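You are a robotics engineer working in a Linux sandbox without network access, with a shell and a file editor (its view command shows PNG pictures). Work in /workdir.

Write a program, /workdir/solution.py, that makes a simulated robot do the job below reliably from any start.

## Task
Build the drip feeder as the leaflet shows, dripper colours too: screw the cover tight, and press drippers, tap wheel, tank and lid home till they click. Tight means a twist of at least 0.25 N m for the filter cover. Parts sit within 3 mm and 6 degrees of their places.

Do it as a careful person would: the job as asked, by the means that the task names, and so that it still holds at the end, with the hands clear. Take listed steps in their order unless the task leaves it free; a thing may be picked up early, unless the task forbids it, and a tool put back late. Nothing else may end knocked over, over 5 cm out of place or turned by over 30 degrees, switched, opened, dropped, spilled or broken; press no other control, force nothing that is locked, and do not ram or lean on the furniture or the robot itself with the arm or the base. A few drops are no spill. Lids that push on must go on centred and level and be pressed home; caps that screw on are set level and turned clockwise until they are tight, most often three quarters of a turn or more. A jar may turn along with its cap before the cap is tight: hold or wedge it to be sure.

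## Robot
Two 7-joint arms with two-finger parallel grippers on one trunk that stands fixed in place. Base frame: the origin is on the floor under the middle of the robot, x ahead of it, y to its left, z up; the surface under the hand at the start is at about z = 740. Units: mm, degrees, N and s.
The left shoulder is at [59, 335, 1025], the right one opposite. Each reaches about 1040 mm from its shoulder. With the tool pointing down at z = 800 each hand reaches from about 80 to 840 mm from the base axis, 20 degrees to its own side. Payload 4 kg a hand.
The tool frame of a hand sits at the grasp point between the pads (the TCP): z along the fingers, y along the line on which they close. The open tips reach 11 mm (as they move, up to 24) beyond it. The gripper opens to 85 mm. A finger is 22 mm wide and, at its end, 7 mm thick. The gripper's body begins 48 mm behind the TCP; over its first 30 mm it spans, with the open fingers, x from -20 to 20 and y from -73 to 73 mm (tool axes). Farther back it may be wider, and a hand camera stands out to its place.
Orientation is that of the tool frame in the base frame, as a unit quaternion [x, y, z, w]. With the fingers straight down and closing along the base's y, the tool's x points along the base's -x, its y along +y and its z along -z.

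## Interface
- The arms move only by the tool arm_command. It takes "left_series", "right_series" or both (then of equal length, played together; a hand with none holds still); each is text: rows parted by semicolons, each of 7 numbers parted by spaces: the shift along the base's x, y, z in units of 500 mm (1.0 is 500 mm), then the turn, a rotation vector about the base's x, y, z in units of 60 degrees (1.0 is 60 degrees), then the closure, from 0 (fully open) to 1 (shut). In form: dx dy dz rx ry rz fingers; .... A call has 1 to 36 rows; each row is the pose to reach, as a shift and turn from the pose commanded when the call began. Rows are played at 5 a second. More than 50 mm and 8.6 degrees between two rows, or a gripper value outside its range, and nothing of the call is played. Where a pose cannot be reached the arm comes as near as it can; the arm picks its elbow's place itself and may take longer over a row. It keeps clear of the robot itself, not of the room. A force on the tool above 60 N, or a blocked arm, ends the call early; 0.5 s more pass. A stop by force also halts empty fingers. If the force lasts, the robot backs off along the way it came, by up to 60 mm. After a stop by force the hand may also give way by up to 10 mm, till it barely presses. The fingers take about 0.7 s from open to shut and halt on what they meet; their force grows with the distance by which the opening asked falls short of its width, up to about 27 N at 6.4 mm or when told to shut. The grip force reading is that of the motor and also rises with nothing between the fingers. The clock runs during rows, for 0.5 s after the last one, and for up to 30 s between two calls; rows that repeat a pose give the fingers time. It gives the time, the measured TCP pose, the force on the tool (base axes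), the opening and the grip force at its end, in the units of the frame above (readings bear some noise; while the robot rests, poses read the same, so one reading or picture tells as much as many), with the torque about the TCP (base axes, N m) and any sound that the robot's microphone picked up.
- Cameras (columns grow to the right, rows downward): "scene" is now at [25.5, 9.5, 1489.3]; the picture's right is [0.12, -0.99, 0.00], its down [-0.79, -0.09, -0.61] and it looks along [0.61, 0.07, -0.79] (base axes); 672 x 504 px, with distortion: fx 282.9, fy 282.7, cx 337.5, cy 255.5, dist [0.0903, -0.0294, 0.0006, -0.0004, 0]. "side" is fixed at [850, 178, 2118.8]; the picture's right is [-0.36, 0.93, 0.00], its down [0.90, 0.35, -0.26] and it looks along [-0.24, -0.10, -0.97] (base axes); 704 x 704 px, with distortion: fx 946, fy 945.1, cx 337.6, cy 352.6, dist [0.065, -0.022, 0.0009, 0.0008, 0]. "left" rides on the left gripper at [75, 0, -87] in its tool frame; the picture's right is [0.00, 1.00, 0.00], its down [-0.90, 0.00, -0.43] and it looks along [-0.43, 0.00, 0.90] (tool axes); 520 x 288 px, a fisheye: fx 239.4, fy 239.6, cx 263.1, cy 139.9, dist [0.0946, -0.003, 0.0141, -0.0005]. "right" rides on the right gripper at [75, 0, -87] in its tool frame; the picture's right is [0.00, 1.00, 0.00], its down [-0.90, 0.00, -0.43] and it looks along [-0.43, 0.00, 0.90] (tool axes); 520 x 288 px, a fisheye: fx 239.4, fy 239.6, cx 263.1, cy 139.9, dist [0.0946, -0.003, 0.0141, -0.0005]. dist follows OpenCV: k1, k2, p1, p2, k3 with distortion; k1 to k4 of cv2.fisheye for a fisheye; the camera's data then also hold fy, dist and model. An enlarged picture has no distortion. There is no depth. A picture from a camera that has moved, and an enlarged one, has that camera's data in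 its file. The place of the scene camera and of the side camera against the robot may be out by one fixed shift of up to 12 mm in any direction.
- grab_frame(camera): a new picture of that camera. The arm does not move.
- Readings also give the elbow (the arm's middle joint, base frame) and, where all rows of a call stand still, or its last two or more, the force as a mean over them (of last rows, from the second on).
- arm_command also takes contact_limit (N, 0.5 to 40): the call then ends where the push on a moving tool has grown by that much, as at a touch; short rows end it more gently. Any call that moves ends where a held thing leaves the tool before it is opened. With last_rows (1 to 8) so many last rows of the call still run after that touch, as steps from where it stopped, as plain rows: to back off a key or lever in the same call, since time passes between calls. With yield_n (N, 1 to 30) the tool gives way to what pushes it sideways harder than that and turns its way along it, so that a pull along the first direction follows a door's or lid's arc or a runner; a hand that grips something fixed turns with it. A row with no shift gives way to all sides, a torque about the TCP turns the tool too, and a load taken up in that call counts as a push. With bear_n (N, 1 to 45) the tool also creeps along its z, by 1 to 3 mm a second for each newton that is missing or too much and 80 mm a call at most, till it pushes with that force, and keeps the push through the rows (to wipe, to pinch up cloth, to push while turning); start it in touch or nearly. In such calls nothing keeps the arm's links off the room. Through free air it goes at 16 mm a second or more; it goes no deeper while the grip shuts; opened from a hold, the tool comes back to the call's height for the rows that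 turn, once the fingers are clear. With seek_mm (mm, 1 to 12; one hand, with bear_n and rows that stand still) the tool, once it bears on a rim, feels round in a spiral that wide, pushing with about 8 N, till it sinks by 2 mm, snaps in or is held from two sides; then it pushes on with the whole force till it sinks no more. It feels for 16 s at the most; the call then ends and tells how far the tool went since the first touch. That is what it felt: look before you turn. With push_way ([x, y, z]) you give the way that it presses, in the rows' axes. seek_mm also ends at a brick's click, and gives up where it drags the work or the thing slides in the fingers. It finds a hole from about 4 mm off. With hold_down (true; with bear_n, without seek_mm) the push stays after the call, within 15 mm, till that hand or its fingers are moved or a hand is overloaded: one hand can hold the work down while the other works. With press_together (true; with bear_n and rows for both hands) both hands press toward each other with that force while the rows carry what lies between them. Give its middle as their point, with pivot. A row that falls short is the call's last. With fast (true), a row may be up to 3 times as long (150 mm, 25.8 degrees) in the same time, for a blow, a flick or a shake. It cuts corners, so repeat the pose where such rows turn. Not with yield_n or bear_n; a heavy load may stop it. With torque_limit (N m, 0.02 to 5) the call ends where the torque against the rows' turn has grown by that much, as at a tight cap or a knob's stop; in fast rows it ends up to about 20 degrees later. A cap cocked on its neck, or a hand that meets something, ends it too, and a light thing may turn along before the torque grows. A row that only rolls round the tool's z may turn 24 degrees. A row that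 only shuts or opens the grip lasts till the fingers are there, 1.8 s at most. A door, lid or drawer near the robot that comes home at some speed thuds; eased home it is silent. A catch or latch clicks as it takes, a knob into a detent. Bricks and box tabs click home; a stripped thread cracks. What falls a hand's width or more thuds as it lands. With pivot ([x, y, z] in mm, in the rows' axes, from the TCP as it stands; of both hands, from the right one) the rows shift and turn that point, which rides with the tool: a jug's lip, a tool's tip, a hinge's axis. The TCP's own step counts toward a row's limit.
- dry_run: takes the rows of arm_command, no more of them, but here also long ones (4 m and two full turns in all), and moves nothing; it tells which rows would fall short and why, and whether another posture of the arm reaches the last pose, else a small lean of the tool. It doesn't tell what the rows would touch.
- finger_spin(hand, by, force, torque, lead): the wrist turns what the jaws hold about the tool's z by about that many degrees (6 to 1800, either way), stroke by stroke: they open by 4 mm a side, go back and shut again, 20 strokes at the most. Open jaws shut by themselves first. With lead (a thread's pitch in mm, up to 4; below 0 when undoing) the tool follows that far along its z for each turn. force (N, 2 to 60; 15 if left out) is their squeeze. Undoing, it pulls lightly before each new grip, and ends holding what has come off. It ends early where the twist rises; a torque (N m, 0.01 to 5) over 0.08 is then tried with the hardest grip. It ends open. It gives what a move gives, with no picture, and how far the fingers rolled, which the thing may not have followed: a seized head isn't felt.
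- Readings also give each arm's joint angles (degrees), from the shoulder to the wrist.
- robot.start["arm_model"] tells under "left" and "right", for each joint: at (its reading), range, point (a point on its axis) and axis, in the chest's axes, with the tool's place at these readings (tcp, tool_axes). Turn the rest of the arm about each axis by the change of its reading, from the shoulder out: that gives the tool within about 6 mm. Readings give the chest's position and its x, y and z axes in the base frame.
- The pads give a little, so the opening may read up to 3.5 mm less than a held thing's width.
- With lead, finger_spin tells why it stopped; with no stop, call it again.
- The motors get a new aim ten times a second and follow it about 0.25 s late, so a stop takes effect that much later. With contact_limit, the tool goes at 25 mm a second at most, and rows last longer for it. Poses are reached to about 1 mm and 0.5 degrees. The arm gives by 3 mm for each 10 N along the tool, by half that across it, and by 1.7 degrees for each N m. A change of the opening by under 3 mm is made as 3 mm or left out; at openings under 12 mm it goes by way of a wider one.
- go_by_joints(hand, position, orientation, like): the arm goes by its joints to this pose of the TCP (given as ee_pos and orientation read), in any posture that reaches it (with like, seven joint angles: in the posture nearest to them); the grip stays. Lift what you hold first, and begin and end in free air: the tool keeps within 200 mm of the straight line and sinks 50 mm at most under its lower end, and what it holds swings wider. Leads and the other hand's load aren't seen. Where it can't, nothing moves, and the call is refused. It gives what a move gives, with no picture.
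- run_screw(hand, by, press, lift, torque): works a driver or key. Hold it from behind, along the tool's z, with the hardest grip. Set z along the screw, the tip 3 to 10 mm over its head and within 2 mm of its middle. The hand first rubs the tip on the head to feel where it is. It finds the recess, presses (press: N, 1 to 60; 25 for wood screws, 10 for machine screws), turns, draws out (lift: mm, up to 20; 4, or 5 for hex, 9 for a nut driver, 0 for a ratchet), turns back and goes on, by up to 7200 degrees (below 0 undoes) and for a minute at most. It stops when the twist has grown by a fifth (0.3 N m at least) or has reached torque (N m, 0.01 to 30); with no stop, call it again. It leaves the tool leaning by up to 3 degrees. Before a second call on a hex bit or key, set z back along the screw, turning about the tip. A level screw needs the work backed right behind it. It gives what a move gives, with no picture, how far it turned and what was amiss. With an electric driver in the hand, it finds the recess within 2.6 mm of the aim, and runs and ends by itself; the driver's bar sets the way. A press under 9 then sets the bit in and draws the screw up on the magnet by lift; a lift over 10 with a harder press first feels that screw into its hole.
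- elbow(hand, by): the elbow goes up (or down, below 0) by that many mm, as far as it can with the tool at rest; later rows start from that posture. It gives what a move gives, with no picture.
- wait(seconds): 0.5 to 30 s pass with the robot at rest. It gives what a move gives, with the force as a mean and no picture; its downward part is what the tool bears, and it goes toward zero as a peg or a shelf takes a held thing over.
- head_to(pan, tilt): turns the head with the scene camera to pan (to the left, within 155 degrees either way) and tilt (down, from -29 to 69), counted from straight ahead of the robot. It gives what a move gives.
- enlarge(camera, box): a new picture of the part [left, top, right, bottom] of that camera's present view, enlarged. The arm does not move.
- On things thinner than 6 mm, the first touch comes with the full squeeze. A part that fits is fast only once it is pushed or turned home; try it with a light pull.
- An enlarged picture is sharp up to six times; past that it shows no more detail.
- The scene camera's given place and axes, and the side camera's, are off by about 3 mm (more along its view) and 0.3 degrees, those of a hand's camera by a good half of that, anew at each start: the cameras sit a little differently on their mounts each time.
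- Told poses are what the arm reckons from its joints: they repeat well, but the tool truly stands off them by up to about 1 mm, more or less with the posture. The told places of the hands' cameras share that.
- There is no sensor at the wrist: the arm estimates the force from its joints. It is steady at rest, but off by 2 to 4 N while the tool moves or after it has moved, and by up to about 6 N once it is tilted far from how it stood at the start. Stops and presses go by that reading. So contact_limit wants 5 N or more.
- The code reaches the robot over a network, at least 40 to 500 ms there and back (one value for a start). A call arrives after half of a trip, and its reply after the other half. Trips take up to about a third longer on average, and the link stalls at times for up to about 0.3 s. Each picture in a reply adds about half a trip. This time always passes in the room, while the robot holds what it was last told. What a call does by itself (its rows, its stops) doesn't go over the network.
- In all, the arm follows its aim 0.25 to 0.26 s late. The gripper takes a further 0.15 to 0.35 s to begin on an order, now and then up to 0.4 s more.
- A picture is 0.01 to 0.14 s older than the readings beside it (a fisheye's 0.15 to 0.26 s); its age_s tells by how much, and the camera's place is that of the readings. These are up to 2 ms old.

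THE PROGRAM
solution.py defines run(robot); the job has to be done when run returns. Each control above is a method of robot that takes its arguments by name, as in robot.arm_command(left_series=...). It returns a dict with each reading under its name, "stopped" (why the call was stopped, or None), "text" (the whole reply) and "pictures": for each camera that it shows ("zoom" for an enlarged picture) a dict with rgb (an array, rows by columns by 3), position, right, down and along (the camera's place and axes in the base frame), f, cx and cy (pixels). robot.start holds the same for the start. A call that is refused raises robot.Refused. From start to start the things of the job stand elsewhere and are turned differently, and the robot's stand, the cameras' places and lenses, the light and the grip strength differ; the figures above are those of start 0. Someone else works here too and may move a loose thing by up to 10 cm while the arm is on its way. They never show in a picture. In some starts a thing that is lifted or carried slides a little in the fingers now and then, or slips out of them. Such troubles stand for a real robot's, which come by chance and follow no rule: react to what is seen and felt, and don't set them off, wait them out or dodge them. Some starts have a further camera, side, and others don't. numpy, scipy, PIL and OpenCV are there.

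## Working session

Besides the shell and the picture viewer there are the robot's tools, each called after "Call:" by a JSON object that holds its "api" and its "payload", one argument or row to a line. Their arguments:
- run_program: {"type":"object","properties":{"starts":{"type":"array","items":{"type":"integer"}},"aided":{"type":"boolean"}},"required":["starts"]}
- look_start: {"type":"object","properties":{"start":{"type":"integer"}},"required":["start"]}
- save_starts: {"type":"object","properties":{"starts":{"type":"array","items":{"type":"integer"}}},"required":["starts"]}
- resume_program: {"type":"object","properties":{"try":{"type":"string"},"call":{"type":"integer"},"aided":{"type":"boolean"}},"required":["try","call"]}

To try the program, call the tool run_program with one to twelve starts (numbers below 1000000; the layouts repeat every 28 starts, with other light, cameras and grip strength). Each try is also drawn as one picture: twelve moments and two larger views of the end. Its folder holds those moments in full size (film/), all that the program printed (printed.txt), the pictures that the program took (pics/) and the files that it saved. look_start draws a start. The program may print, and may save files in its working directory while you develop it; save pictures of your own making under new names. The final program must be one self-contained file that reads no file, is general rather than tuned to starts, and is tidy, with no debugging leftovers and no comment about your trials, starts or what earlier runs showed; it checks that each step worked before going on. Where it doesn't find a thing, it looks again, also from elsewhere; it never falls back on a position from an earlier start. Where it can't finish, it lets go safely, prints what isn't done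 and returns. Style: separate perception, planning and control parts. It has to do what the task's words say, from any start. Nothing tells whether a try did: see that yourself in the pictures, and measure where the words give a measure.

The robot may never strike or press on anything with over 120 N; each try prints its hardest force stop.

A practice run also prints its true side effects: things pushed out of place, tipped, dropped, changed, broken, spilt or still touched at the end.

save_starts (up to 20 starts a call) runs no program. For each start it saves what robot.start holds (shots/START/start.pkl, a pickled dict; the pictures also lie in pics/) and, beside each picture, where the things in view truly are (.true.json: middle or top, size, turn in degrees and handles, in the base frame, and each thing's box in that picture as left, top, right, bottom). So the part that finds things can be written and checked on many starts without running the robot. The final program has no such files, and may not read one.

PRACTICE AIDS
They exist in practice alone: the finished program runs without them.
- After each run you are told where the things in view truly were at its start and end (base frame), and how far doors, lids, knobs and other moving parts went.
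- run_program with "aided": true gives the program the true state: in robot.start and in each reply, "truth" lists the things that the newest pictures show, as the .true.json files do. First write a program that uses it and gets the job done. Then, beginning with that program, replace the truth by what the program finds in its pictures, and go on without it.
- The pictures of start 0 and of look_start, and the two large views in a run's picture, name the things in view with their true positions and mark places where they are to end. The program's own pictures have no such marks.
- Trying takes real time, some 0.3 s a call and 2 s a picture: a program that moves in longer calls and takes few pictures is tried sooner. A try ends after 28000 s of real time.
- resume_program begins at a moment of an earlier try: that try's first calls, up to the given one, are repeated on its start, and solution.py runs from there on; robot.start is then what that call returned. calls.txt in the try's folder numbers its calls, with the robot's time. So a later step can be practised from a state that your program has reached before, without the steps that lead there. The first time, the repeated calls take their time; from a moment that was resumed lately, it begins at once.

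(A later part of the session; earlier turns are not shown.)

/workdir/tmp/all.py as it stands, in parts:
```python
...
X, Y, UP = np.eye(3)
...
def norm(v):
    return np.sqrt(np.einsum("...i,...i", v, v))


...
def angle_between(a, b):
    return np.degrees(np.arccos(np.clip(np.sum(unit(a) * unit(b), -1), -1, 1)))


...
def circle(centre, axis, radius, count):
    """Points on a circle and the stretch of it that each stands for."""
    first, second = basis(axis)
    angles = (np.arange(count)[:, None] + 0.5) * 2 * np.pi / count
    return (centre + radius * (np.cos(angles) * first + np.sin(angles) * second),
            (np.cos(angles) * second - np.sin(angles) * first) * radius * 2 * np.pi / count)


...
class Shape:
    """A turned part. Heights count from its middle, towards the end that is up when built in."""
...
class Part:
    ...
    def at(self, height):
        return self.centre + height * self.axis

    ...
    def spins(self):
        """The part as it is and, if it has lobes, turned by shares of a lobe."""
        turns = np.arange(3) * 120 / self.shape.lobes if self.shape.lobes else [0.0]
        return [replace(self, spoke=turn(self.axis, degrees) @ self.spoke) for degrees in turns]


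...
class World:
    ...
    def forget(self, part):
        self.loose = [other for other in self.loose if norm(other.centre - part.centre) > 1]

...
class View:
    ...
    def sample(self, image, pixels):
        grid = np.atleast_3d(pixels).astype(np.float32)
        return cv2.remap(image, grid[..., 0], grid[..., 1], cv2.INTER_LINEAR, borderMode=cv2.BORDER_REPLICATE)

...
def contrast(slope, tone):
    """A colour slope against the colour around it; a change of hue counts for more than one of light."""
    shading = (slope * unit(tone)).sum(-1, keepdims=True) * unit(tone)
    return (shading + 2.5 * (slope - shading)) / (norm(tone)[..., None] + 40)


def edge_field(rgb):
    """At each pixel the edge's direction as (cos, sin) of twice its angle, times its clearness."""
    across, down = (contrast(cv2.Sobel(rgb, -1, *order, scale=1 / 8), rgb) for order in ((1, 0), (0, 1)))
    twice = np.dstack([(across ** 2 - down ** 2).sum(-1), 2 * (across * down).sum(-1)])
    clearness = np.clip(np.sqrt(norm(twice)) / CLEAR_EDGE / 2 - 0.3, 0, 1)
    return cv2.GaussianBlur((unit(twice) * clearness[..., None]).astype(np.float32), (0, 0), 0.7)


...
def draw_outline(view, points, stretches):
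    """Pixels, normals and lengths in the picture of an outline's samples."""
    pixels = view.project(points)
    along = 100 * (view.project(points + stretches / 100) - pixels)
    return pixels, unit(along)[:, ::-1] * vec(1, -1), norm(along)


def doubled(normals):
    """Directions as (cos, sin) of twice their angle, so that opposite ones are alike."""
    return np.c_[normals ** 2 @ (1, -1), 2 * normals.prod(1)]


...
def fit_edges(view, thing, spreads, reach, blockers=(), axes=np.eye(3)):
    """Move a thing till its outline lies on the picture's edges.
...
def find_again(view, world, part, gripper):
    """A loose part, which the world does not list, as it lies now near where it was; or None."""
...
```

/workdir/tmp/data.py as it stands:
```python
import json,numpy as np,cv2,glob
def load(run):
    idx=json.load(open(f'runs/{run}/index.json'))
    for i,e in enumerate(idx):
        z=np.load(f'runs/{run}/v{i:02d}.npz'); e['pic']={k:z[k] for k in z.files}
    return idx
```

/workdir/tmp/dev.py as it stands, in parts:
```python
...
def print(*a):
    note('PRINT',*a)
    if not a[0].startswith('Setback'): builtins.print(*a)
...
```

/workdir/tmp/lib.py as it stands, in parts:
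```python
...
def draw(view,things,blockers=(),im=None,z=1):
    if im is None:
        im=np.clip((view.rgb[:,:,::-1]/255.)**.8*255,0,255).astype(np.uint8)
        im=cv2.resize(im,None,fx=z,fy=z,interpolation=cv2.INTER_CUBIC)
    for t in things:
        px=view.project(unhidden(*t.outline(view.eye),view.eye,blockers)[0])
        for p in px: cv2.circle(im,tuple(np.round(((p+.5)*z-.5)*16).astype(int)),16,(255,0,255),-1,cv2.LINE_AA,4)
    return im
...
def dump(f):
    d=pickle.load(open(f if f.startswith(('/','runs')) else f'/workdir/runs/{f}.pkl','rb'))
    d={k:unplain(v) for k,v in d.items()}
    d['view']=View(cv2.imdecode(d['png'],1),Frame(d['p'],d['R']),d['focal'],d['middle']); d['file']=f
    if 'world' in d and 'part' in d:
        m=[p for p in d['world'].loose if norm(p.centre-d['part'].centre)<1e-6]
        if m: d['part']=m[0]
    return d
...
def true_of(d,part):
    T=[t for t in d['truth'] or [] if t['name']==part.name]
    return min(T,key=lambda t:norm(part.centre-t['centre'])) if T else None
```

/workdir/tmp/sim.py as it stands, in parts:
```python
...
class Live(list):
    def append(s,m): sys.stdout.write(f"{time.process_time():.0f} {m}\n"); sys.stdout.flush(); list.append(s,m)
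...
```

View /workdir/tmp/m.png

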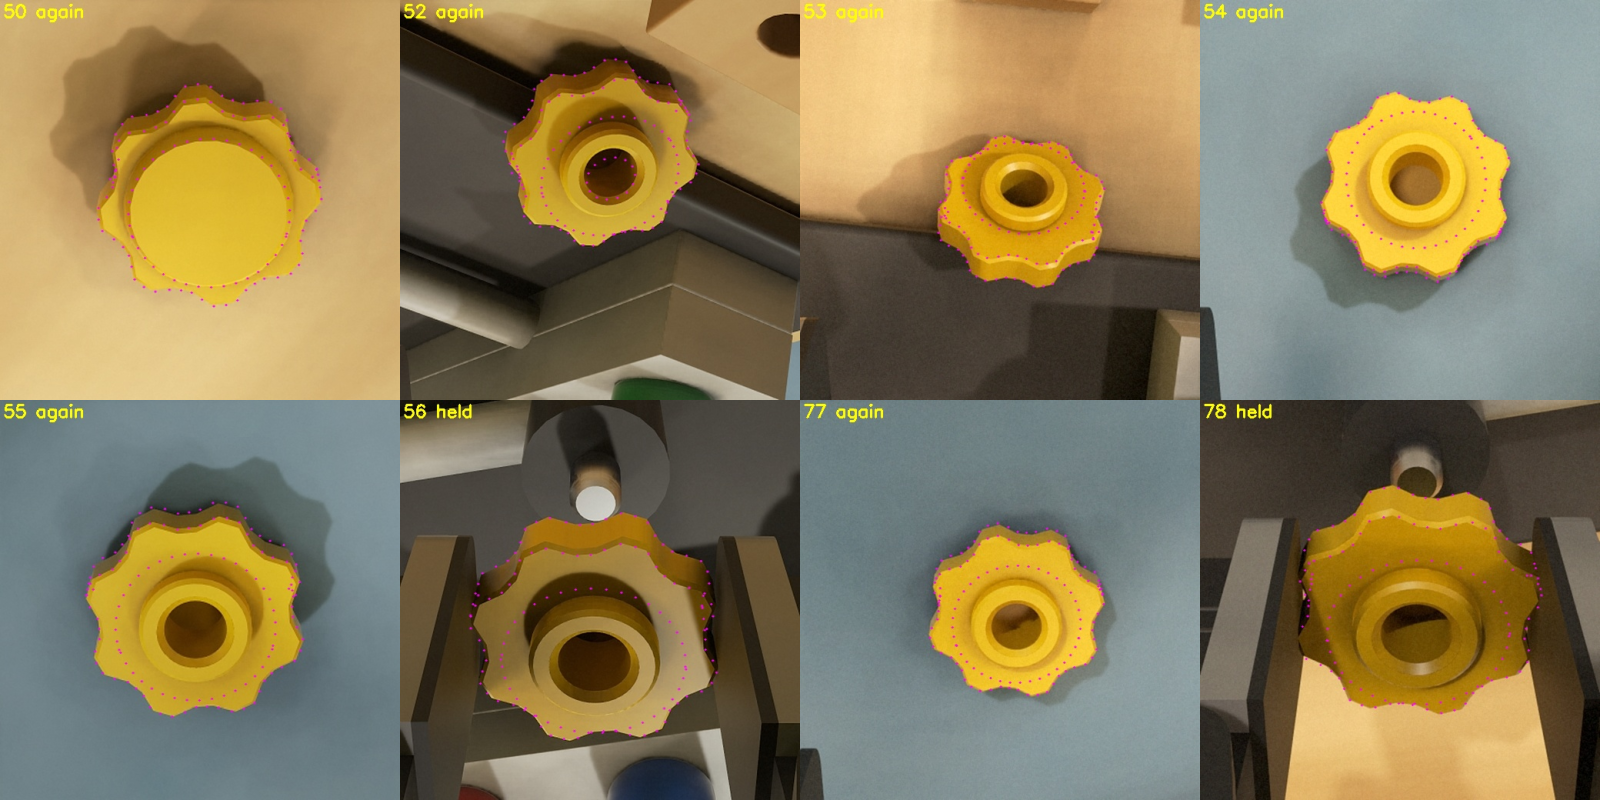

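```bash
cd /workdir && cat src/c_perception.py
```

```text
# ----------------------------------------------------------------------------------------
# Perception: pictures, paints and edges
# ----------------------------------------------------------------------------------------

# Middle and spread of each paint in (log red/green, log blue/green, log brightness).
PAINTS = {
    "table": ((-0.23, 0.10, 4.7), (0.06, 0.07, 0.6)),
    "wood": ((0.28, -0.55, 5.0), (0.09, 0.14, 0.6)),
    "cloth": ((0.14, -0.29, 4.8), (0.05, 0.05, 0.5)),
    "red": ((1.15, -0.2, 4.8), (0.3, 0.2, 0.6)),
    "orange": ((1.05, -0.9, 4.8), (0.22, 0.33, 0.6)),
    "green": ((-0.8, -0.75, 4.5), (0.25, 0.25, 0.6)),
    "blue": ((-0.48, 0.58, 4.7), (0.17, 0.17, 0.6)),
    "yellow": ((0.28, -1.85, 5.2), (0.13, 0.5, 0.5)),
    "white": ((0.02, -0.09, 5.15), (0.07, 0.08, 0.35)),
    "black": ((0.05, -0.05, 3.8), (0.08, 0.09, 0.35)),
}
BLENDS = {"grey": ("white", "black", "cloth")}
FABRICS = ("cloth", "white", "wood", "orange", "red")
CLEAR_EDGE = 0.014
LEAST_SCORE = 0.3


class View:
    """A pinhole picture and the place it was taken from."""

    def __init__(self, rgb, frame, focal, middle):
        self.rgb, self.frame, self.focal, self.middle = rgb, frame, focal, middle
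        self.size = vec(*rgb.shape[1::-1])

    @classmethod
    def of(cls, picture):
        axes = Rotation.from_matrix(np.array([picture[key] for key in ("right", "down", "along")]).T)
        return cls(np.asarray(picture["rgb"]), Frame(vec(*picture["position"]), axes.as_matrix()),
                   float(picture["f"]), vec(picture["cx"], picture["cy"]))

    @classmethod
    def mosaic(cls, tiles):
        """One view out of several that were taken from the same place."""
        focal = min(tile.focal for tile in tiles)
        low = np.min([-tile.middle / tile.focal for tile in tiles], 0) * focal
        high = np.max([(tile.size - tile.middle) / tile.focal for tile in tiles], 0) * focal
        rgb = np.zeros((*(high - low).astype(int)[::-1], 3), np.uint8)
        for tile in tiles:
            scale = focal / tile.focal
            mapping = np.c_[scale * np.eye(2), -low - scale * tile.middle]
            cv2.warpAffine(tile.rgb, mapping, rgb.shape[1::-1], rgb, borderMode=cv2.BORDER_TRANSPARENT)
        return cls(rgb, tiles[0].frame, focal, -low)

    @property
    def eye(self):
        return self.frame.p

    def project(self, points):
        local = self.frame.to_local(points)
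        return local[..., :2] / np.maximum(local[..., 2:], 1) * self.focal + self.middle

    def shows(self, points, margin=0.0):
        pixels = self.project(points)
        return ((pixels > margin) & (pixels < self.size - 1 - margin)).all(-1)

    def on_level(self, pixel, z):
        ray = self.frame.R @ np.r_[(pixel - self.middle) / self.focal, 1]
        return self.eye + ray * (z - self.eye[2]) / min(ray[2], -0.05)

    def scale(self, point):
        """Pixels to a millimetre at this point."""
        return self.focal / max(self.frame.to_local(point)[2], 1)

    @cached_property
    def smooth(self):
        return cv2.GaussianBlur(self.rgb.astype(np.float32), (0, 0), 0.8)

    @cached_property
    def paints(self):
        """For each paint, how likely each pixel is to show it."""
        red, green, blue = cv2.split(np.log(self.smooth + 10))
        tones = red - green, blue - green, np.maximum(np.maximum(red, green), blue)
        odds = {name: np.square(np.square(1 / (1 + sum(np.square((tone - mean) / spread) for tone, mean, spread
                                                       in zip(tones, *paint)) / 5))) / float(np.prod(paint[1]))
                for name, paint in PAINTS.items()}
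        total = sum(odds.values()) + 1e-3
        paints = {name: value / total * self.rgb.any(2) for name, value in odds.items()}
        return paints | {name: sum(paints[one] for one in blend) for name, blend in BLENDS.items()}

    def sample(self, image, pixels):
        grid = np.atleast_3d(pixels).astype(np.float32)
        return cv2.remap(image, grid[..., 0], grid[..., 1], cv2.INTER_LINEAR, borderMode=cv2.BORDER_REPLICATE)

    def cover(self, hulls, grow=0):
        """Mask of the pixels covered by these convex hulls."""
        mask = np.zeros(self.rgb.shape[:2], np.uint8)
        for hull in hulls:
            fill_hull(mask, self.project(hull), 1)
        return cv2.dilate(mask, np.ones((2 * grow + 1,) * 2, np.uint8)) > 0

    def edge_offsets(self, pixels, normals, reach):
        """How far along each normal the nearest clear edge lies, and how strong it is."""
        steps = np.arange(-np.ceil(reach) - 1.5, np.ceil(reach) + 1.6, 0.5)
        lines = pixels[:, None] + steps[:, None] * normals[:, None]
        sideways = 1.3 * normals[:, None, ::-1] * vec(1, -1)
        profile = sum(self.sample(self.smooth, lines + k * sideways) for k in (-1, 0, 1)) / 3
        slope = (profile[:, 4:] - profile[:, :-4]) / 2
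        tone = profile.mean(1, keepdims=True)
        strength = norm(contrast(slope, tone))
        before, here, after, steps = strength[:, :-2], strength[:, 1:-1], strength[:, 2:], steps[3:-3]
        merit = np.minimum(here, 0.05 + here / 3) * np.exp(-(steps / reach) ** 2) * (here >= before) * (here > after)
        pick = np.arange(len(pixels)), merit.argmax(1)
        bend = np.minimum(before[pick] - 2 * here[pick] + after[pick], -1e-9)
        offsets = steps[pick[1]] + np.clip(0.25 * (before[pick] - after[pick]) / bend, -0.25, 0.25)
        return offsets, here[pick] * (merit[pick] > 0)


def contrast(slope, tone):
    """A colour slope against the colour around it; a change of hue counts for more than one of light."""
    shading = (slope * unit(tone)).sum(-1, keepdims=True) * unit(tone)
    return (shading + 2.5 * (slope - shading)) / (norm(tone)[..., None] + 40)


def edge_field(rgb):
    """At each pixel the edge's direction as (cos, sin) of twice its angle, times its clearness."""
    across, down = (contrast(cv2.Sobel(rgb, -1, *order, scale=1 / 8), rgb) for order in ((1, 0), (0, 1)))
    twice = np.dstack([(across ** 2 - down ** 2).sum(-1), 2 * (across * down).sum(-1)])
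    clearness = np.clip(np.sqrt(norm(twice)) / CLEAR_EDGE / 2 - 0.3, 0, 1)
    return cv2.GaussianBlur((unit(twice) * clearness[..., None]).astype(np.float32), (0, 0), 0.7)


def fill_hull(canvas, pixels, value):
    corners = cv2.convexHull(np.clip(np.round(pixels * 16), -1e6, 1e6).astype(np.int32))
    cv2.fillConvexPoly(canvas, corners, value, shift=4)


def blobs(mask, least_area):
    """Middle, lower corner and upper corner of each large enough blob, largest first."""
    _, _, stats, middles = cv2.connectedComponentsWithStats(mask.astype(np.uint8))
    order = [i for i in np.argsort(-stats[:, 4]) if i and stats[i, 4] >= least_area]
    return [(middles[i], stats[i, :2], stats[i, :2] + stats[i, 2:4]) for i in order]


# ----------------------------------------------------------------------------------------
# Perception: matching and fitting models
# ----------------------------------------------------------------------------------------

def match_things(view, things, low, high, cell, unsure=None):
    """Slide each thing, level, to where it fits best in a box of the picture, and score it.

    The picture is shrunk by `cell`. The paint of the pixels `unsure` tells nothing.
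    """
    size = np.maximum(((high - low) / cell).astype(int), 1)

    def shrunk(image):
        crop = cv2.warpAffine(image, np.c_[np.eye(2), -low], (size * cell).astype(int), borderMode=cv2.BORDER_REPLICATE)
        return cv2.resize(crop, size, interpolation=cv2.INTER_AREA)

    def overlap(image, template):
        return cv2.matchTemplate(image, template.astype(np.float32), cv2.TM_CCORR)

    doubt = 0 if unsure is None else shrunk(unsure.astype(np.float32))
    paints = {paint: shrunk(view.paints[paint]) * (1 - doubt) for _, paint in things[0].patches(view.eye)
              if paint != "hollow"}
    edges, matched = edge_field(shrunk(view.smooth)), []
    for thing in things:
        patches = [(view.project(hull) / cell, paint) for hull, paint in thing.patches(view.eye)]
        spread = np.vstack([pixels for pixels, _ in patches])
        origin = spread.min(0) - 3
        canvas = np.zeros(np.minimum(spread.max(0) + 4 - origin, size).astype(int)[::-1], np.uint8)
        labels = {paint: i + 1 for i, (_, paint) in enumerate(patches)}
        for pixels, paint in patches:
            fill_hull(canvas, pixels - origin, labels[paint])
        masks = {paint: canvas == labels[paint] for paint in paints}
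        band = (cv2.dilate(canvas, np.ones((5, 5), np.uint8)) > 0) & (canvas == 0)
        painted = sum(overlap(paints[paint] + 0.2 * doubt, mask) for paint, mask in masks.items())
        painted /= sum(mask.sum() for mask in masks.values()) + 2 * overlap(paints[thing.colour], band) + 1

        pixels, normals, lengths = draw_outline(view, *thing.outline(view.eye))
        spots = np.clip(np.round(pixels / cell - origin).astype(int), 0, np.array(canvas.shape[::-1]) - 1)
        lines = np.zeros((*canvas.shape, 2))
        np.add.at(lines, tuple(spots.T[::-1]), doubled(normals) * lengths[:, None] / lengths.sum())

        _, score, _, at = cv2.minMaxLoc((painted + 0.15) * (overlap(edges, lines) + 0.15))
        pixel = view.project(thing.centre) + low + (np.array(at) + 0.5 - origin) * cell - 0.5
        shift = view.on_level(pixel, thing.centre[2]) - thing.centre
        matched.append(replace(thing.moved(Frame(shift, np.eye(3))), score=score))
    return sorted(matched, key=lambda thing: -thing.score)


def draw_outline(view, points, stretches):
    """Pixels, normals and lengths in the picture of an outline's samples."""
    pixels = view.project(points)
    along = 100 * (view.project(points + stretches / 100) - pixels)
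    return pixels, unit(along)[:, ::-1] * vec(1, -1), norm(along)


def doubled(normals):
    """Directions as (cos, sin) of twice their angle, so that opposite ones are alike."""
    return np.c_[normals ** 2 @ (1, -1), 2 * normals.prod(1)]


def slide_outline(view, thing, blockers, slack):
    """Shift a thing level, by up to `slack`, and turn it a little, to where its outline lies most on edges."""
    points, stretches = unhidden(*thing.outline(view.eye), view.eye, blockers)
    points, stretches = points[view.shows(points)], stretches[view.shows(points)]
    if not len(points):
        return thing
    lines = doubled(draw_outline(view, points, stretches)[1])
    edges = cv2.GaussianBlur(edge_field(view.smooth), (0, 0), 0.5 * view.scale(thing.centre))
    steps = np.arange(-slack, slack + 0.1)
    motions = [Frame(vec(x, y, 0), np.eye(3)) @ Frame(thing.centre - spin @ thing.centre, spin)
               for spin in turn(UP, np.linspace(-0.15, 0.15, 5) * slack) for x in steps for y in steps]
    pixels = view.project(np.array([motion.to_world(points) for motion in motions]))
    return thing.moved(motions[(view.sample(edges, pixels) * lines).sum((1, 2)).argmax()])


@dataclass
class Fit:
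    """A fitted thing with the lengths (mm) of its visible outline that do and do not lie on edges."""
    thing: object
    hit: float
    missed: float

    @property
    def support(self):
        return self.hit / (self.hit + self.missed + 1e-9)


def fit_edges(view, thing, spreads, reach, blockers=(), axes=np.eye(3)):
    """Move a thing till its outline lies on the picture's edges.

    `spreads` tell how far it is expected to shift (mm) along and turn (degrees) about the axes,
    `reach` how far from the outline (pixels) edges are sought at first.
    """
    stiffness = 1 / np.square(np.r_[spreads[:3], np.radians(spreads[3:])] + 1e-5)
    total, scale = np.zeros(6), view.scale(thing.centre)
    for turn_number, span in enumerate(np.r_[reach, np.geomspace(reach, max(2, 0.5 * scale), 5)]):
        if turn_number % 4 == 0:
            points, stretches = unhidden(*thing.outline(view.eye), view.eye, blockers)
            points, stretches = points[view.shows(points, 3)], stretches[view.shows(points, 3)]
            if len(points) < 12:
                return Fit(thing, 0.0, 1.0)
        pixels, normals, lengths = draw_outline(view, points, stretches)
        offsets, strength = view.edge_offsets(pixels, normals, span)
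        local = view.frame.to_local(points)
        gain = np.c_[normals, -(normals * local[:, :2]).sum(1) / local[:, 2]] * view.focal / local[:, 2:]
        gain = gain @ view.frame.R.T
        rows = np.c_[gain @ axes, cross(points - thing.centre, gain) @ axes]
        clear = np.clip(strength / CLEAR_EDGE - 0.4, 0, 1)
        trust, step = clear * np.minimum(lengths / lengths.mean(), 1), np.zeros(6)
        for tolerance in (span, span / 2, span / 3):
            weights = trust / (1 + ((offsets - rows @ step) / tolerance) ** 2) ** 2 / span
            step = np.linalg.solve((rows.T * weights) @ rows + np.diag(stiffness),
                                   rows.T @ (weights * offsets) - stiffness * total)
        total += step
        spin = Rotation.from_rotvec(axes @ step[3:]).as_matrix()
        motion = Frame(thing.centre + axes @ step[:3] - spin @ thing.centre, spin)
        thing, points, stretches = thing.moved(motion), motion.to_world(points), stretches @ spin.T
    hits = clear * np.exp(-((offsets - rows @ step) / (0.6 * span)) ** 4)
    return Fit(thing, hits @ lengths / scale, (1 - hits) @ lengths / scale)


def find_camera_error(view, gripper):
    """How far (tool axes) a hand's camera truly sits from its told place, by where it sees the pads."""
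    fit = fit_edges(view, gripper, (5, 5, 5, 0, 0, 0), 5 * view.scale(gripper.centre))
    return -gripper.tool.to_local(fit.thing.centre) if fit.support > 0.5 else None


def paint_share(view, part, unsure):
    """How much of a part's picture has the paint that it should have; unsure pixels count little."""
    patches = [(view.project(hull), paint) for hull, paint in part.patches(view.eye)]
    spread = np.vstack([pixels for pixels, _ in patches])
    low, high = np.clip([spread.min(0), spread.max(0) + 2], 0, view.size).astype(int)
    canvas, window = np.zeros((high - low)[::-1] + 1, np.uint8), np.s_[low[1]:high[1], low[0]:high[0]]
    for label, (pixels, _) in enumerate(patches):
        fill_hull(canvas, pixels - low, label + 1)
    shares = [np.where(unsure[window], 0.2, view.paints[paint][window])[canvas[:-1, :-1] == label + 1]
              for label, (_, paint) in enumerate(patches) if paint != "hollow"]
    return float(np.concatenate(shares + [[0]]).mean())


# ----------------------------------------------------------------------------------------
# Perception: finding the fixtures, the leaflet's colours and the parts
# ----------------------------------------------------------------------------------------

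GRID_LOW, GRID_HIGH, GRID_CELL = vec(120, -960), vec(1200, 960), 4.0


def level_grid(view):
    """The pixels that show a grid over the plane of the table's top."""
    x, y = np.meshgrid(*(np.arange(low, high, GRID_CELL) for low, high in zip(GRID_LOW, GRID_HIGH)), indexing="ij")
    points = np.stack([x, y, np.full(x.shape, TABLE_Z)], -1)
    return view.project(points), view.shows(points)


def find_table(view):
    """The corners of the table's top, as far as it shows."""
    pixels, shown = level_grid(view)
    labels, count = ndimage.label(ndimage.binary_opening((view.sample(view.paints["table"], pixels) > 0.5) & shown, iterations=4))
    large = np.flatnonzero(np.bincount(labels.ravel()) * GRID_CELL ** 2 > 150 ** 2)
    cells = np.argwhere(np.isin(labels, large[large > 0]))
    return GRID_LOW + GRID_CELL * cv2.boxPoints(cv2.minAreaRect(cells.astype(np.int32)))


def match_fixture(view, found):
    """The best rough match of a fixture in the neighbourhood of a guess."""
    scale = view.scale(found.centre)
    for yaws, cell, margin in ((np.arange(-40.0, 41.0, 4.0), 10, 220), (np.arange(-3.0, 3.1), 4, 60)):
        guesses = [replace(found, frame=found.frame.turned(turn(UP, yaw), found.centre)) for yaw in yaws]
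        pixels = view.project(np.vstack([hull for hull, _ in found.patches(view.eye)]))
        found = match_things(view, guesses, pixels.min(0) - margin * scale, pixels.max(0) + margin * scale,
                             cell * scale)[0]
    return found


def find_fixture(view, kind, places, height_spread):
    """The board, feeder or leaflet, sought around these places."""
    found = max((match_fixture(view, kind(Frame(place, np.eye(3)))) for place in places), key=lambda one: one.score)
    fits = [fit_edges(view, replace(found, frame=found.frame.shifted(shift)), (20, 20, height_spread, 0, 0, 5),
                      8 * view.scale(found.centre)) for shift in (0 * X, 6 * X, -6 * X, 10 * X, -10 * X)]
    best = max(fits, key=lambda fit: fit.support)
    return replace(best.thing, score=best.support)


def find_fixtures(view):
    """The world of the table, the board, the feeder and the leaflet, from a view of the whole table."""
    def all_over(z):
        return [vec(*table.mean(0) + (x, y), z) for x in (0, 200, -200) for y in (0, -300, 300)]

    table = find_table(view)
    board = find_fixture(view, Board, all_over(BOARD_Z), 15)
    leaflet = find_fixture(view, Leaflet, all_over(board.centre[2] + TABLE_Z - BOARD_Z), 2)
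    return World(table, board, find_fixture(view, Feeder, [board.centre], 2), leaflet)


def read_colour_order(view, leaflet):
    """The dripper colours of the leaflet's view from above, left to right, or None."""
    across, up = np.meshgrid(np.arange(0, -leaflet.WIDTH / 2, -0.5), np.arange(0, leaflet.LENGTH / 3, 0.5))
    pixels = view.project(leaflet.sheet.to_world(np.stack([0 * up, across, up], -1)))
    dots = []
    for colour in DRIPPER_COLOURS:
        inked = (view.sample(view.paints[colour], pixels) > 0.4).astype(np.uint8)
        dots += [(*middle, colour) for middle, _, _ in blobs(cv2.dilate(inked, np.ones((5, 5), np.uint8)), 120)]
    for first in dots:
        row = sorted(dot for dot in dots if abs(dot[1] - first[1]) < 12)
        gaps = np.diff([dot[0] for dot in row])
        if len(row) == len(Feeder.HOLES) and gaps.max() < 1.3 * gaps.min():
            return [dot[2] for dot in row]
    return None


def attitudes(shape):
    """Axes along which a loose part may point."""
    tilts = (0, 18, 60, 76, 90, 104, 120, 180) if shape.long else (0, 15, 30, 45, 60, 90, 130, 150, 180)
    counts = [1 if tilt % 180 == 0 else 30 if shape.long and tilt == 90 else 16 if 40 < tilt < 125 else 8
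              for tilt in tilts]
    return [turn(UP, 360 * i / count) @ turn(Y, tilt) @ UP for tilt, count in zip(tilts, counts) for i in range(count)]


def is_stable(part):
    """Whether the part stands or lies as it would on level ground."""
    return part.axis[2] > 0.99 or (part.shape.long and abs(part.axis[2]) < 0.1)


def settled(view, world, part, window):
    """The part slid along its line of sight, by `window` at most, to each place where it rests; the nearest first."""
    ray = (view.eye - part.centre) / (view.eye - part.centre)[2]
    rises = np.linspace(-window, window, 21)
    gaps = world.drop_heights(part, part.centre + rises[:, None] * ray, 3.5 + 1 / view.scale(part.centre))
    rises = sorted((rises - gaps)[np.abs(gaps) <= window / 10], key=abs)
    return [replace(part, centre=part.centre + ray * rise) for i, rise in enumerate(rises)
            if all(abs(rise - nearer) > 4 for nearer in rises[:i])]


def refine_loose(view, world, part, unsure, blockers, reach):
    """Fit a part that rests somewhere; gives the evidence for it, and the part scored by edges and paints."""
    tilt = 2.5 if is_stable(part) else 10
    part = max((fit_edges(view, spun, (12, 12, 5, tilt, tilt, 15), reach, blockers) for spun in part.spins()),
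               key=lambda fit: fit.hit).thing
    if is_stable(part):
        part, tilt = replace(part, axis=unit(part.axis * (UP if part.axis[2] > 0.5 else 1 - UP))), 0.2
    rests = settled(view, world, part, 10)
    fit = fit_edges(view, (rests + [part])[0], (8, 8, 0.5 if rests else 4, tilt, tilt, 10), reach / 2 + 1, blockers)
    paint = paint_share(view, fit.thing, unsure)
    usual = (1 if rests else 0.85) * (1 if is_stable(fit.thing) else 0.85 if fit.thing.axis[2] > -0.5 else 0.65)
    return fit.hit * fit.support * (0.5 + paint) * usual, replace(fit.thing, score=fit.support * np.sqrt(paint))


def fit_in_box(view, world, shape, colour, low, high, unsure, blockers, expected=None):
    """The best fit of a shape whose middle shows in or near a box of the picture; `expected` is a further guess."""
    middle = (low + high) / 2
    ground = view.on_level(middle, BOARD_Z + shape.radius)
    ground[2] = world.floor_under(ground[None], 3)[0]
    guesses = []
    for axis in attitudes(shape):
        lift = -Part(shape, colour, np.zeros(3), axis).footing()[:, 2].min()
        guesses.append(Part(shape, colour, view.on_level(middle, ground[2] + lift), axis))
    scale = view.scale(guesses[0].centre)
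    margin = 1.5 * shape.size * scale
    cell = max(np.sqrt(shape.radius) * scale / 3.2, 1)
    matches = match_things(view, guesses, low - margin, high + margin, cell, unsure)
    matches.sort(key=lambda part: -part.score * (1 if is_stable(part) else 0.85))
    picks = []
    for part in matches:
        spacing = 13 if len(picks) < 4 else 40
        if len(picks) < 7 and part.score > max(0.13, 0.55 * matches[0].score) \
                and all(angle_between(part.axis, pick.axis) > spacing for pick in picks):
            picks.append(part)
    picks = [one for part in picks for one in settled(view, world, part, 22)[:2] or [part]]
    picks += match_things(view, [expected], low - margin, high + margin, cell, unsure) if expected else []
    fits = [refine_loose(view, world, part, unsure, blockers, 2 + 1.5 * cell) for part in picks]
    return max(fits, key=lambda fit: fit[0], default=(0, None))[1]


def find_parts(view, world, shape, colour, count, taken, blockers):
    """Up to `count` loose parts of one kind outside the pixels `taken`, best first."""
    found, tried, taken = [], [], taken.copy()
    scale = view.scale(view.on_level(view.size / 2, BOARD_Z))
    grain = np.ones((int(0.38 * min(shape.radius, shape.half) * scale) + 1,) * 2, np.uint8)
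    while len(tried) < count + 6:
        mask = cv2.morphologyEx(((view.paints[colour] > 0.5) & ~taken).astype(np.uint8), cv2.MORPH_OPEN, grain)
        spots = [spot for spot in blobs(mask, 0.35 * (shape.radius * scale) ** 2)
                 if all(norm(spot[0] - old) > 2 for old in tried) and norm(spot[2] - spot[1]) < 220 * scale
                 and inset(world.table, view.on_level(spot[0], BOARD_Z)) > -15]
        if not spots:
            break
        middle, low, high = spots[0]
        tried.append(middle)
        part = fit_in_box(view, world, shape, colour, low, high, taken, blockers)
        if part is None:
            continue
        inner, outer = (view.cover(part.hulls(), grow) for grow in (2, 2 + int(5 * scale)))
        part.score *= 1 - (view.paints[colour] * ~taken)[outer & ~inner].mean()
        if part.score > LEAST_SCORE:
            found.append(part)
            taken |= inner
    return sorted(found, key=lambda part: -part.score)[:count]


def find_heaps(view, world):
    """The cloths: whatever large thing lies on the table and is not of the kit."""
    pixels, shown = level_grid(view)
    top = view.cover([np.c_[world.table, np.full(4, TABLE_Z)]]) & ~hidden_by(view, world.solids()[1:])
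    fabric = (view.sample(sum(view.paints[paint] for paint in FABRICS) * top, pixels) > 0.5) & shown
    labels, count = ndimage.label(ndimage.binary_opening(ndimage.binary_closing(fabric, iterations=2), iterations=3))
    heaps = [ndimage.binary_fill_holes(labels == i + 1) for i in range(count)]
    depth = ndimage.distance_transform_edt
    return [Heap(GRID_LOW, GRID_CELL, GRID_CELL * (depth(~heap) - depth(heap)))
            for heap in heaps if heap.sum() * GRID_CELL ** 2 > 80 ** 2]


def hidden_by(view, solids, grow=0):
    """Mask of the pixels behind those of the solids that lie before the camera."""
    corners = [solid.corners() for solid in solids]
    return view.cover([points for points in corners if view.frame.to_local(points)[:, 2].min() > 5], grow)


def find_again(view, world, part, gripper):
    """A loose part, which the world does not list, as it lies now near where it was; or None."""
    unsure = hidden_by(view, gripper.solids() + solids_of(world.loose + world.built))
    pixel, slack = view.project(part.centre), 8 * view.scale(part.centre)
    found = fit_in_box(view, world, part.shape, part.colour, pixel - slack, pixel + slack, unsure,
                       world.floors() + gripper.solids(), part)
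    return found if found is not None and found.score > LEAST_SCORE else None


def fit_held(view, gripper, part):
    """A part between the pads, where it was or where it has slid to; None if it does not show there."""
    sight, across = unit(part.centre - view.eye), gripper.tool.R[:, 1]
    axes = np.array([cross(across, sight), across, sight]).T
    blockers, scale = gripper.solids(), view.scale(part.centre)
    unsure = hidden_by(view, blockers)
    soft = FITTINGS[part.shape].soft   # then its size in the picture does not tell how far away it is
    part = replace(part, squash=soft * across * 0.8 * max(1 - gripper.opening / 2 / part.shape.radius, 0))

    def tried(shift, swing):
        start = replace(part, centre=part.centre + axes[:, 0] * shift, axis=turn(across, swing) @ part.axis)
        wobble = 6 if part.shape.lobes else 1
        spreads = 2, 0.6, 0.02 if soft else 3, wobble, 3, wobble
        fit = max((fit_edges(view, spun, spreads, 2.5 * scale, blockers, axes) for spun in start.spins()),
                  key=lambda fit: fit.hit)
        fit = fit_edges(view, fit.thing, spreads, scale, blockers, axes)
        paint = paint_share(view, fit.thing, unsure)
        return fit.hit * fit.support * (0.5 + paint), replace(fit.thing, score=fit.support * np.sqrt(paint))

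    evidence, found = tried(0, 0.0)
    if found.score < 0.6 or norm(found.centre - part.centre) > 2.5:
        others = [tried(shift, swing) for shift in (0, 4, -4, 8, -8) for swing in (0.0, 15.0, -15.0, 32.0, -32.0)]
        _, found = max([(1.1 * evidence, found)] + others, key=lambda one: one[0])
    return replace(found, squash=np.zeros(3)) if found.score > LEAST_SCORE else None


def fit_feeder(view, world, point, blockers, slack):
    """The feeder as it stands now, at most about `slack` from where it was; None if it is plainly not there.

    The fit is truest around `point`. With too little of it in sight, it is taken to stand as before.
    """
    assembly = slide_outline(view, Assembly(world.feeder, world.built, point), blockers, slack)
    fit = fit_edges(view, assembly, (3, 3, 1, 0, 0, 1), 1.8 * view.scale(point), blockers)
    if fit.hit + fit.missed < 240:
        return world.feeder
    return fit.thing.feeder if fit.support > 0.45 else None


def fit_upright(view, part, blockers):
    """A part that stands at its height but has some play, as it stands now; None if too little of it shows."""
    fit = fit_edges(view, part, (1.5, 1.5, 0.3, 0, 0, 0), 2 * view.scale(part.centre), blockers)
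    return fit.thing if fit.hit > 50 and fit.support > 0.5 else None


def fit_seated(view, part, blockers):
    """A part as it sits at or near its place, or None if it does not show there."""
    scale = view.scale(part.centre)
    fits = [fit_edges(view, replace(part, centre=part.centre + rise * UP), (1, 1, 3, 3, 3, 0), 2 * scale, blockers)
            for rise in (0, 3, 6, 10)]
    best = max(fits, key=lambda fit: fit.hit * fit.support)
    return best.thing if best.support > 0.45 else None


def find_loose(view, world, wanted, hidden):
    """The wanted kinds of parts that lie loose in a view of the table, outside the pixels `hidden`."""
    taken = hidden | hidden_by(view, solids_of(world.built) + world.leaflet.solids()[:1], 3)
    found = []
    for shape, colour in sorted(set(wanted), key=lambda kind: (SEARCH_ORDER.index(kind[0]), kind[1])):
        alike = colour in ("black", "grey") and hidden_by(view, world.feeder.solids(), 3)
        for part in find_parts(view, world, shape, colour, wanted.count((shape, colour)), taken | alike, world.floors()[1:]):
            taken |= view.cover(part.hulls(), 2)
            found.append(part)
    return found
```

```bash
cd /workdir && sed -n 330,520p src/b_models.py; cat tmp/lib.py tmp/t34.py tmp/t35.py
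```

```text
            curves += limbs(*self.frame.to_world([start, end]), (radius, radius), eye, 5)
        curves += self.box(self.PLATE).edges(12) + self.box(self.MANIFOLD).edges(8)
        return unhidden(*join(curves), eye, self.solids())


class Leaflet(Fixture):
    """The leaflet on its stand; the origin is the middle of the sheet's lower edge."""
    colour = "white"
    WIDTH, LENGTH, LEAN = 420.0, 297.0, 25.8

    @property
    def sheet(self):
        """Frame of the sheet: z runs up it, y to its left, x into it."""
        return Frame(self.frame.p, self.frame.R @ turn(Y, self.LEAN))

    def face(self):
        return self.sheet.to_world([(0, side * self.WIDTH / 2, up * self.LENGTH)
                                    for side, up in ((1, 0), (-1, 0), (-1, 1), (1, 1))])

    def solids(self):
        half = self.WIDTH / 2
        return [Box(self.sheet, (-3, -half - 3, 0), (25, half + 3, self.LENGTH + 3)),
                self.box(((75, -half, 0), (200, half, 150)))]

    def patches(self, eye):
        return [(self.face(), "white")]

    def outline(self, eye):
        face = self.face()
        return join([segment(a, b, 12) for a, b in zip(face, np.roll(face, 1, 0))])


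@dataclass
class Assembly:
    """The feeder with the parts that are built into it, as seen around the point `centre`."""
    feeder: Feeder
    parts: list
    centre: np.ndarray

    def moved(self, motion):
        return Assembly(self.feeder.moved(motion), [part.moved(motion) for part in self.parts], motion.to_world(self.centre))

    def outline(self, eye):
        curves = [unhidden(*self.feeder.outline(eye), eye, solids_of(self.parts))]
        for part in self.parts:
            if part.shape not in (SCREEN, SEAL):
                points, stretches = part.outline(eye)
                others = self.feeder.solids() + solids_of(other for other in self.parts if other is not part)
                curves.append(unhidden(points[::3], 3 * stretches[::3], eye, others))
        return join(curves)


def unhidden(points, stretches, eye, solids):
    """The samples of an outline that none of the solids hides from the eye."""
    shown = np.ones(len(points), bool)
    for solid in solids:
        enter, leave = solid.crossing(points, unit(eye - points), 0.25)
        shown &= np.maximum(enter, 1.5) >= np.minimum(leave, norm(eye - points))
    return points[shown], stretches[shown]


@dataclass
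class Gripper:
    """The gripper at a pose and an opening."""
    tool: Frame
    opening: float

    @property
    def centre(self):
        return self.tool.p

    def moved(self, motion):
        return replace(self, tool=motion @ self.tool)

    @staticmethod
    def tip(opening):
        """How far the finger tips reach beyond the TCP."""
        return np.sqrt(57.1 ** 2 - (opening / 2 - 5.4) ** 2) - 32.6

    def solids(self):
        tip, inner = self.tip(self.opening), self.opening / 2
        finger = (((-11.5, inner - 0.5, tip - 39), (11.5, inner + 8.5, tip + 0.5)),
                  ((-14, inner + 5, tip - 60), (14, inner + 15, tip - 6)),
                  ((-20, inner - 2, -90), (20, inner + 40, tip - 39)))
        return [Box(Frame(self.tool.p, self.tool.R @ turn(UP, side)), *corners)
                for side in (0, 180) for corners in finger] + [Box(self.tool, (-22, -60, -110), (22, 60, -48))]

    def outline(self, eye):
        """The edges of the pads that the hand's camera sees against the background."""
        tip, inner = self.tip(self.opening), self.opening / 2 + 0.27
        lines = (((-11, inner, tip - 26), (-11, inner, tip - 5)), ((-6, inner, tip), (6, inner, tip)),
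                 ((10.2, inner + 1.5, tip - 0.6), (10.2, inner + 6, tip - 0.6)))
        return join([segment(*self.tool.to_world(vec(1, side, 1) * ends), spacing)
                     for side in (-1, 1) for ends, spacing in zip(lines, (1, 1, 0.3))])

    @classmethod
    def finger_spheres(cls, opening):
        """The fingers as (x, y, z, radius) in the tool frame."""
        tip, inner = cls.tip(opening), opening / 2
        pad = [(x, inner + y, tip - z, 2) for x in (-9, -4.5, 0, 4.5, 9) for y in (2, 5.3)
               for z in (2, 6.5, 12, 18, 26, 35) if abs(x) < 9 or z > 2]
        pad += [(x, inner + 3.7, tip - 3.7, 3.7) for x in (-7.3, 7.3)]
        back = [(x, inner + 10, tip - z, 4) for x in (-4, 4) for z in (10.5, 17, 24, 32)]
        knuckle = [(x, inner + y, tip - z, 8) for x in (-6, 6) for y, z in ((8, 46), (18, 48), (27, 48))]
        link = [(x, inner + 27 + share * (34 - inner), tip - 48 - share * 48, 11)
                for x in (-8, 8) for share in (0.35, 0.7, 1)]
        one = np.array(pad + back + knuckle + link, float)
        return np.vstack([one, one * vec(1, -1, 1, 1)])

    @classmethod
    def spheres(cls, opening):
        return np.vstack([cls.finger_spheres(opening), cls.body_spheres()])

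    @staticmethod
    def body_spheres():
        palm = [(0, y, z, 21) for y, z in ((-12, -68), (12, -68), (-25, -88), (25, -88))]
        wrist = [(0, 0, z, r) for z, r in ((-125, 43), (-155, 46), (-190, 50), (-230, 50), (-270, 52), (-310, 56))]
        box = [(-42, y, z, 17) for y in (-8, 8) for z in (-92, -116)]
        camera = [(82, y, -102, 23) for y in (-6, 6)] + [(62, y, -148, 29) for y in (-28, 0, 28)]
        return np.array(palm + wrist + box + camera, float)


def inset(corners, point):
    """How far a point lies inside an outline on the table."""
    return cv2.pointPolygonTest(corners.astype(np.float32), tuple(map(float, point[:2])), True)


@dataclass
class World:
    """What is known of the table."""
    table: np.ndarray   # the corners of its top
    board: Board
    feeder: Feeder
    leaflet: Leaflet
    heaps: list = field(default_factory=list)
    loose: list = field(default_factory=list)
    built: list = field(default_factory=list)
    seats: list = field(default_factory=list)     # the parts still to be built in, each at its place
    shunned: list = field(default_factory=list)   # tool poses that have led to trouble

    def missing(self):
        """The kinds of the parts that are still needed and not known to lie anywhere."""
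        return list((Counter(seat.kind for seat in self.seats) - Counter(part.kind for part in self.loose)).elements())

    def take_in(self, found):
        """Parts that were found replace those known so far; the ones not seen are kept."""
        known, self.loose = self.loose, list(found)
        for part in known:
            if part.kind in self.missing() and all(norm(part.centre - new.centre) > 20 for new in found):
                self.loose.append(part)

    def forget(self, part):
        self.loose = [other for other in self.loose if norm(other.centre - part.centre) > 1]

    def move_feeder(self, feeder):
        motion = feeder.frame @ self.feeder.frame.inverse()
        self.feeder = feeder
        for part in self.built + self.seats:
            part.centre, part.spoke = motion.to_world(part.centre), motion.R @ part.spoke

    def floors(self):
        table = Box(Frame(vec(0, 0, TABLE_Z), np.eye(3)), (-2000, -2000, -500), (2000, 2000, 0))
        return [table] + self.board.solids() + self.feeder.solids() + solids_of(self.built)

    def solids(self, without=None):
        return self.floors() + self.leaflet.solids() + solids_of(part for part in self.loose if part is not without)

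    def floor_under(self, points, margin):
        """Height of the highest floor that reaches `margin` past each point on all sides."""
        heights = np.full(len(points), TABLE_Z)
        low, high = points.min(0), points.max(0)
        for solid in self.floors()[1:]:
            if (solid.centre + solid.extent < low)[:2].any() or (solid.centre - solid.extent > high)[:2].any():
                continue
            over = solid.distance(points * vec(1, 1, 0) + UP * solid.centre[2]) < -margin
            heights[over] = np.maximum(heights[over], solid.centre[2] + solid.extent[2])
        return heights

    def drop_heights(self, part, centres, margin):
        """How far the part would fall from each of these places."""
        points = (part.footing() - part.centre + centres[:, None]).reshape(-1, 3)
        return (points[:, 2] - self.floor_under(points, margin)).reshape(len(centres), -1).min(1)
import sys; sys.path.insert(0,'/workdir/tmp')
exec(compile(''.join(open(f).read() for f in sorted(__import__('glob').glob('/workdir/src/*.py'))),'/workdir/tmp/all.py','exec'))
open('/workdir/tmp/all.py','w').write(''.join(open(f).read() for f in sorted(__import__('glob').glob('/workdir/src/*.py'))))
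from data import *; from mont import mont
import time
np.set_printoptions(precision=2,suppress=True,linewidth=170)
def draw(view,things,blockers=(),im=None,z=1):
    if im is None:
        im=np.clip((view.rgb[:,:,::-1]/255.)**.8*255,0,255).astype(np.uint8)
        im=cv2.resize(im,None,fx=z,fy=z,interpolation=cv2.INTER_CUBIC)
    for t in things:
        px=view.project(unhidden(*t.outline(view.eye),view.eye,blockers)[0])
        for p in px: cv2.circle(im,tuple(np.round(((p+.5)*z-.5)*16).astype(int)),16,(255,0,255),-1,cv2.LINE_AA,4)
    return im
def tool_of(e,side): return Frame(vec(*e['read'][side+'_ee_pos']),Rotation.from_quat(e['read'][side+'_orientation']).as_matrix())
def views(run):
    idx=json.load(open(f'/workdir/runs/{run}/index.json'))
    for i,e in enumerate(idx):
        e['view']=View(cv2.imread(f'/workdir/runs/{run}/v{i:03d}.png')[:,:,::-1].copy(),Frame(vec(*e['p']),np.array(e['R'])),e['focal'],vec(*e['middle'])) if 'rgb' not in e else None
    return idx
def truth0(s):
    T={}
    for c in ('side','scene'):
        for t in json.load(open(f'/workdir/shots/{s%28}/pics/000_{c}.true.json'))['things']: T[t['name'],tuple(t.get('centre',()))]=t
    return list(T.values())
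STARTS=[0,4,7,8,13,14,16,21]
import pickle,glob
SH={s.name:s for s in SEARCH_ORDER}
def table_of(c): return c[:2]+np.array([(-410,-755),(390,-755),(390,755),(-410,755)],float)
def unplain(x):
    if isinstance(x,tuple) and x and isinstance(x[0],str):
        k=x[0]
        if k=='Part': return Part(SH[x[1]],*x[2:])
        if k=='Gripper': return Gripper(Frame(x[1],x[2]),x[3])
        if k in('Board','Feeder','Leaflet'): return globals()[k](Frame(x[1],x[2]),x[3])
        if k=='World': return World(x[7] if len(x)>7 else table_of(x[1][1]),unplain(x[1]),unplain(x[2]),unplain(x[3]),[Heap(*h) for h in x[4]],unplain(x[5]),unplain(x[6]))
        if k=='Shape': return SH[x[1]]
    if isinstance(x,list) and x and isinstance(x[0],tuple): return [unplain(y) for y in x]
    return x
def dump(f):
    d=pickle.load(open(f if f.startswith(('/','runs')) else f'/workdir/runs/{f}.pkl','rb'))
    d={k:unplain(v) for k,v in d.items()}
    d['view']=View(cv2.imdecode(d['png'],1),Frame(d['p'],d['R']),d['focal'],d['middle']); d['file']=f
    if 'world' in d and 'part' in d:
        m=[p for p in d['world'].loose if norm(p.centre-d['part'].centre)<1e-6]
        if m: d['part']=m[0]
    return d
def dumps(pat,tag):
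    for f in sorted(glob.glob(f'runs/{pat}/d*.pkl')):
        if pickle.load(open(f,'rb'))['tag']==tag: yield dump(f)
def true_of(d,part):
    T=[t for t in d['truth'] or [] if t['name']==part.name]
    return min(T,key=lambda t:norm(part.centre-t['centre'])) if T else None
# regression of find_again on saved views: t34.py k n [pattern]
from lib import *
k,n=map(int,sys.argv[1:3]); E=[]; t0=time.time()
F=sorted(glob.glob('runs/%s/d*.pkl'%(sys.argv[3] if len(sys.argv)>3 else '*_start*')))
F=[f for f in F if pickle.load(open(f,'rb'))['tag']=='again'][k::n]
for f in F:
    d=dump(f)
    if not d['truth']: continue
    w=d['world']; p=d['part']; w.forget(p)
    if '016_start5/' in f: w.board=Board(Frame(vec(639,-90,750),np.eye(3)))
    r=find_again(d['view'],w,p,d['gripper']); t=true_of(d,r or p)
    if t is None: print(f[5:-4],p.name,'not in view',r and round(r.score,2)); continue
    if r is None: print(f[5:-4],p.name,'NONE; true is off by',t['centre']-p.centre); continue
    e=r.centre-t['centre']; da=angle_between(r.axis,UP)-t['tilt']
    if p.shape is SCREEN: da=min(abs(da),abs(180-angle_between(r.axis,UP)-t['tilt']))
    E.append(norm(e))
    if norm(e)>3 or abs(da)>6: print(f[5:-4],p.name,e,round(da),round(r.score,2))
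print(len(E),'median',np.median(E).round(2),'time',round((time.time()-t0)/len(E),2))
from lib import *
import lib
rl=lib.refine_loose; ims=[]
def f(view,world,part,*a):
    e,r=rl(view,world,part,*a); print('  from',part.centre,part.axis,'->',r.centre,r.axis,round(e),round(r.score,2)); L.append((e,r)); return e,r
lib.refine_loose=f
for n in sys.argv[1:]:
    d=dump(n); w=d['world']; p=d['part']; w.forget(p); L=[]
    print(n,true_of(d,p), w.board.centre)
    find_again(d['view'],w,p,d['gripper'])
    ims+=[draw(d['view'],[r],w.floors()) for e,r in (max(L,key=lambda x:x[0]),L[-1])]
cv2.imwrite('tmp/m.jpg',np.hstack([cv2.resize(i,(480,480)) for i in ims]))
```

```bash
cd /workdir && cat > tmp/rings.py <<'E'
# rings.py: edge strength over (height, radius) of circles round a fitted part's axis, summed over views
from lib import *
def ring_map(pairs,hs,rs):
    M=np.zeros((len(hs),len(rs)))
    for view,part in pairs:
        E=edge_field(view.smooth)
        g=np.dstack([norm(contrast(cv2.Sobel(view.smooth,-1,*o,scale=1/8),view.smooth)) for o in((1,0),(0,1))]); G=np.minimum(norm(g),.04).astype(np.float32)
        for i,h in enumerate(hs):
            for j,r in enumerate(rs):
                pts,st=circle(part.at(h),part.axis,r,72); px,n,l=draw_outline(view,pts,st)
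                M[i,j]+=((view.sample(E,px[None])[0]*doubled(n)).sum(1)*view.sample(G,px[None])[0]).mean()
    return M
def peaks(M,hs,rs,k=12):
    P=np.argwhere((M==ndimage.maximum_filter(M,3))&(M>M.max()*.25)); P=sorted(P,key=lambda p:-M[tuple(p)])[:k]
    return [(round(hs[i],2),round(rs[j],2),round(M[i,j]/M.max(),2)) for i,j in P]
E
cat > tmp/t41.py <<'E'
from rings import *
S=Shape("w",((-3.2,3.7,16,16,None),),(),((-3.2,15.95),(3.7,15.95)),lobes=8)
pairs=[]
for n in (52,53,54,55,75,77,97):
    d=dump(f'018_start11/d{n:03d}'); v=d['view']; w=d['world']; p=d['part']; w.forget(p)
    r=find_again(v,w,p,d['gripper']); t=true_of(d,r)
    ax=r.axis if r.axis[2]<0 else -r.axis
    r=replace(r,shape=S,axis=ax); tl=3 if n<54 else .1
    f=max((fit_edges(v,s,(2,2,.3,tl,tl,15),6) for s in r.spins()),key=lambda f:f.hit); f=fit_edges(v,f.thing,(2,2,.3,tl,tl,15),3)
    print(n,f.thing.centre-t['centre'],f.support,angle_between(f.thing.axis,UP),t['tilt'],angle_between(v.eye-r.centre,-ax)); pairs.append((v,f.thing))
hs,rs=np.arange(-9,5,.2),np.arange(3,10,.1)
M=ring_map(pairs,hs,rs); print(peaks(M,hs,rs))
cv2.imwrite('tmp/m.png',np.hstack([cv2.resize(np.clip(M/M.max()*255,0,255).astype(np.uint8)[...,None].repeat(3,2),(500,500))]+[cv2.resize(draw(v,[p]),(500,500)) for v,p in pairs[:2]]))
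E
python3 tmp/t41.py
```

```text
52 [ 0.97 -1.37 -1.07] 0.7995008145737115 141.9518919349862 138 34.036686361521795
53 [-1.17  0.21  0.19] 0.8081401882486535 135.62819696723227 138 40.11843507805102
54 [-0.85  0.88 -0.11] 0.9290988503087441 179.95763398884267 180 11.509404707928878
55 [ 1.78  1.56 -1.08] 0.8568866444679589 179.95532298823028 180 22.756737974019774
75 [ 1.68  0.86 -1.  ] 0.8150486133518049 179.94420826016406 180 23.772047477531896
77 [-0.87 -0.13 -0.19] 0.8741886415970512 179.97328118545872 180 23.17417431426359
97 [-1.03 -0.2  -0.36] 0.8522980606420896 179.9983618742254 180 23.998200683255043
[(np.float64(-6.2), np.float64(4.5), np.float64(1.0)), (np.float64(-7.6), np.float64(5.5), np.float64(0.84)), (np.float64(-6.8), np.float64(8.0), np.float64(0.82)), (np.float64(-7.6), np.float64(7.4), np.float64(0.72)), (np.float64(-2.6), np.float64(7.9), np.float64(0.63)), (np.float64(-3.8), np.float64(8.2), np.float64(0.62)), (np.float64(-3.4), np.float64(8.1), np.float64(0.62)), (np.float64(-4.8), np.float64(8.6), np.float64(0.58)), (np.float64(-0.8), np.float64(7.2), np.float64(0.52)), (np.float64(-2.8), np.float64(6.4), np.float64(0.46)), (np.float64(-4.4), np.float64(7.0), np.float64(0.45)), (np.float64(-3.4), np.float64(5.8), np.float64(0.4))]
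```

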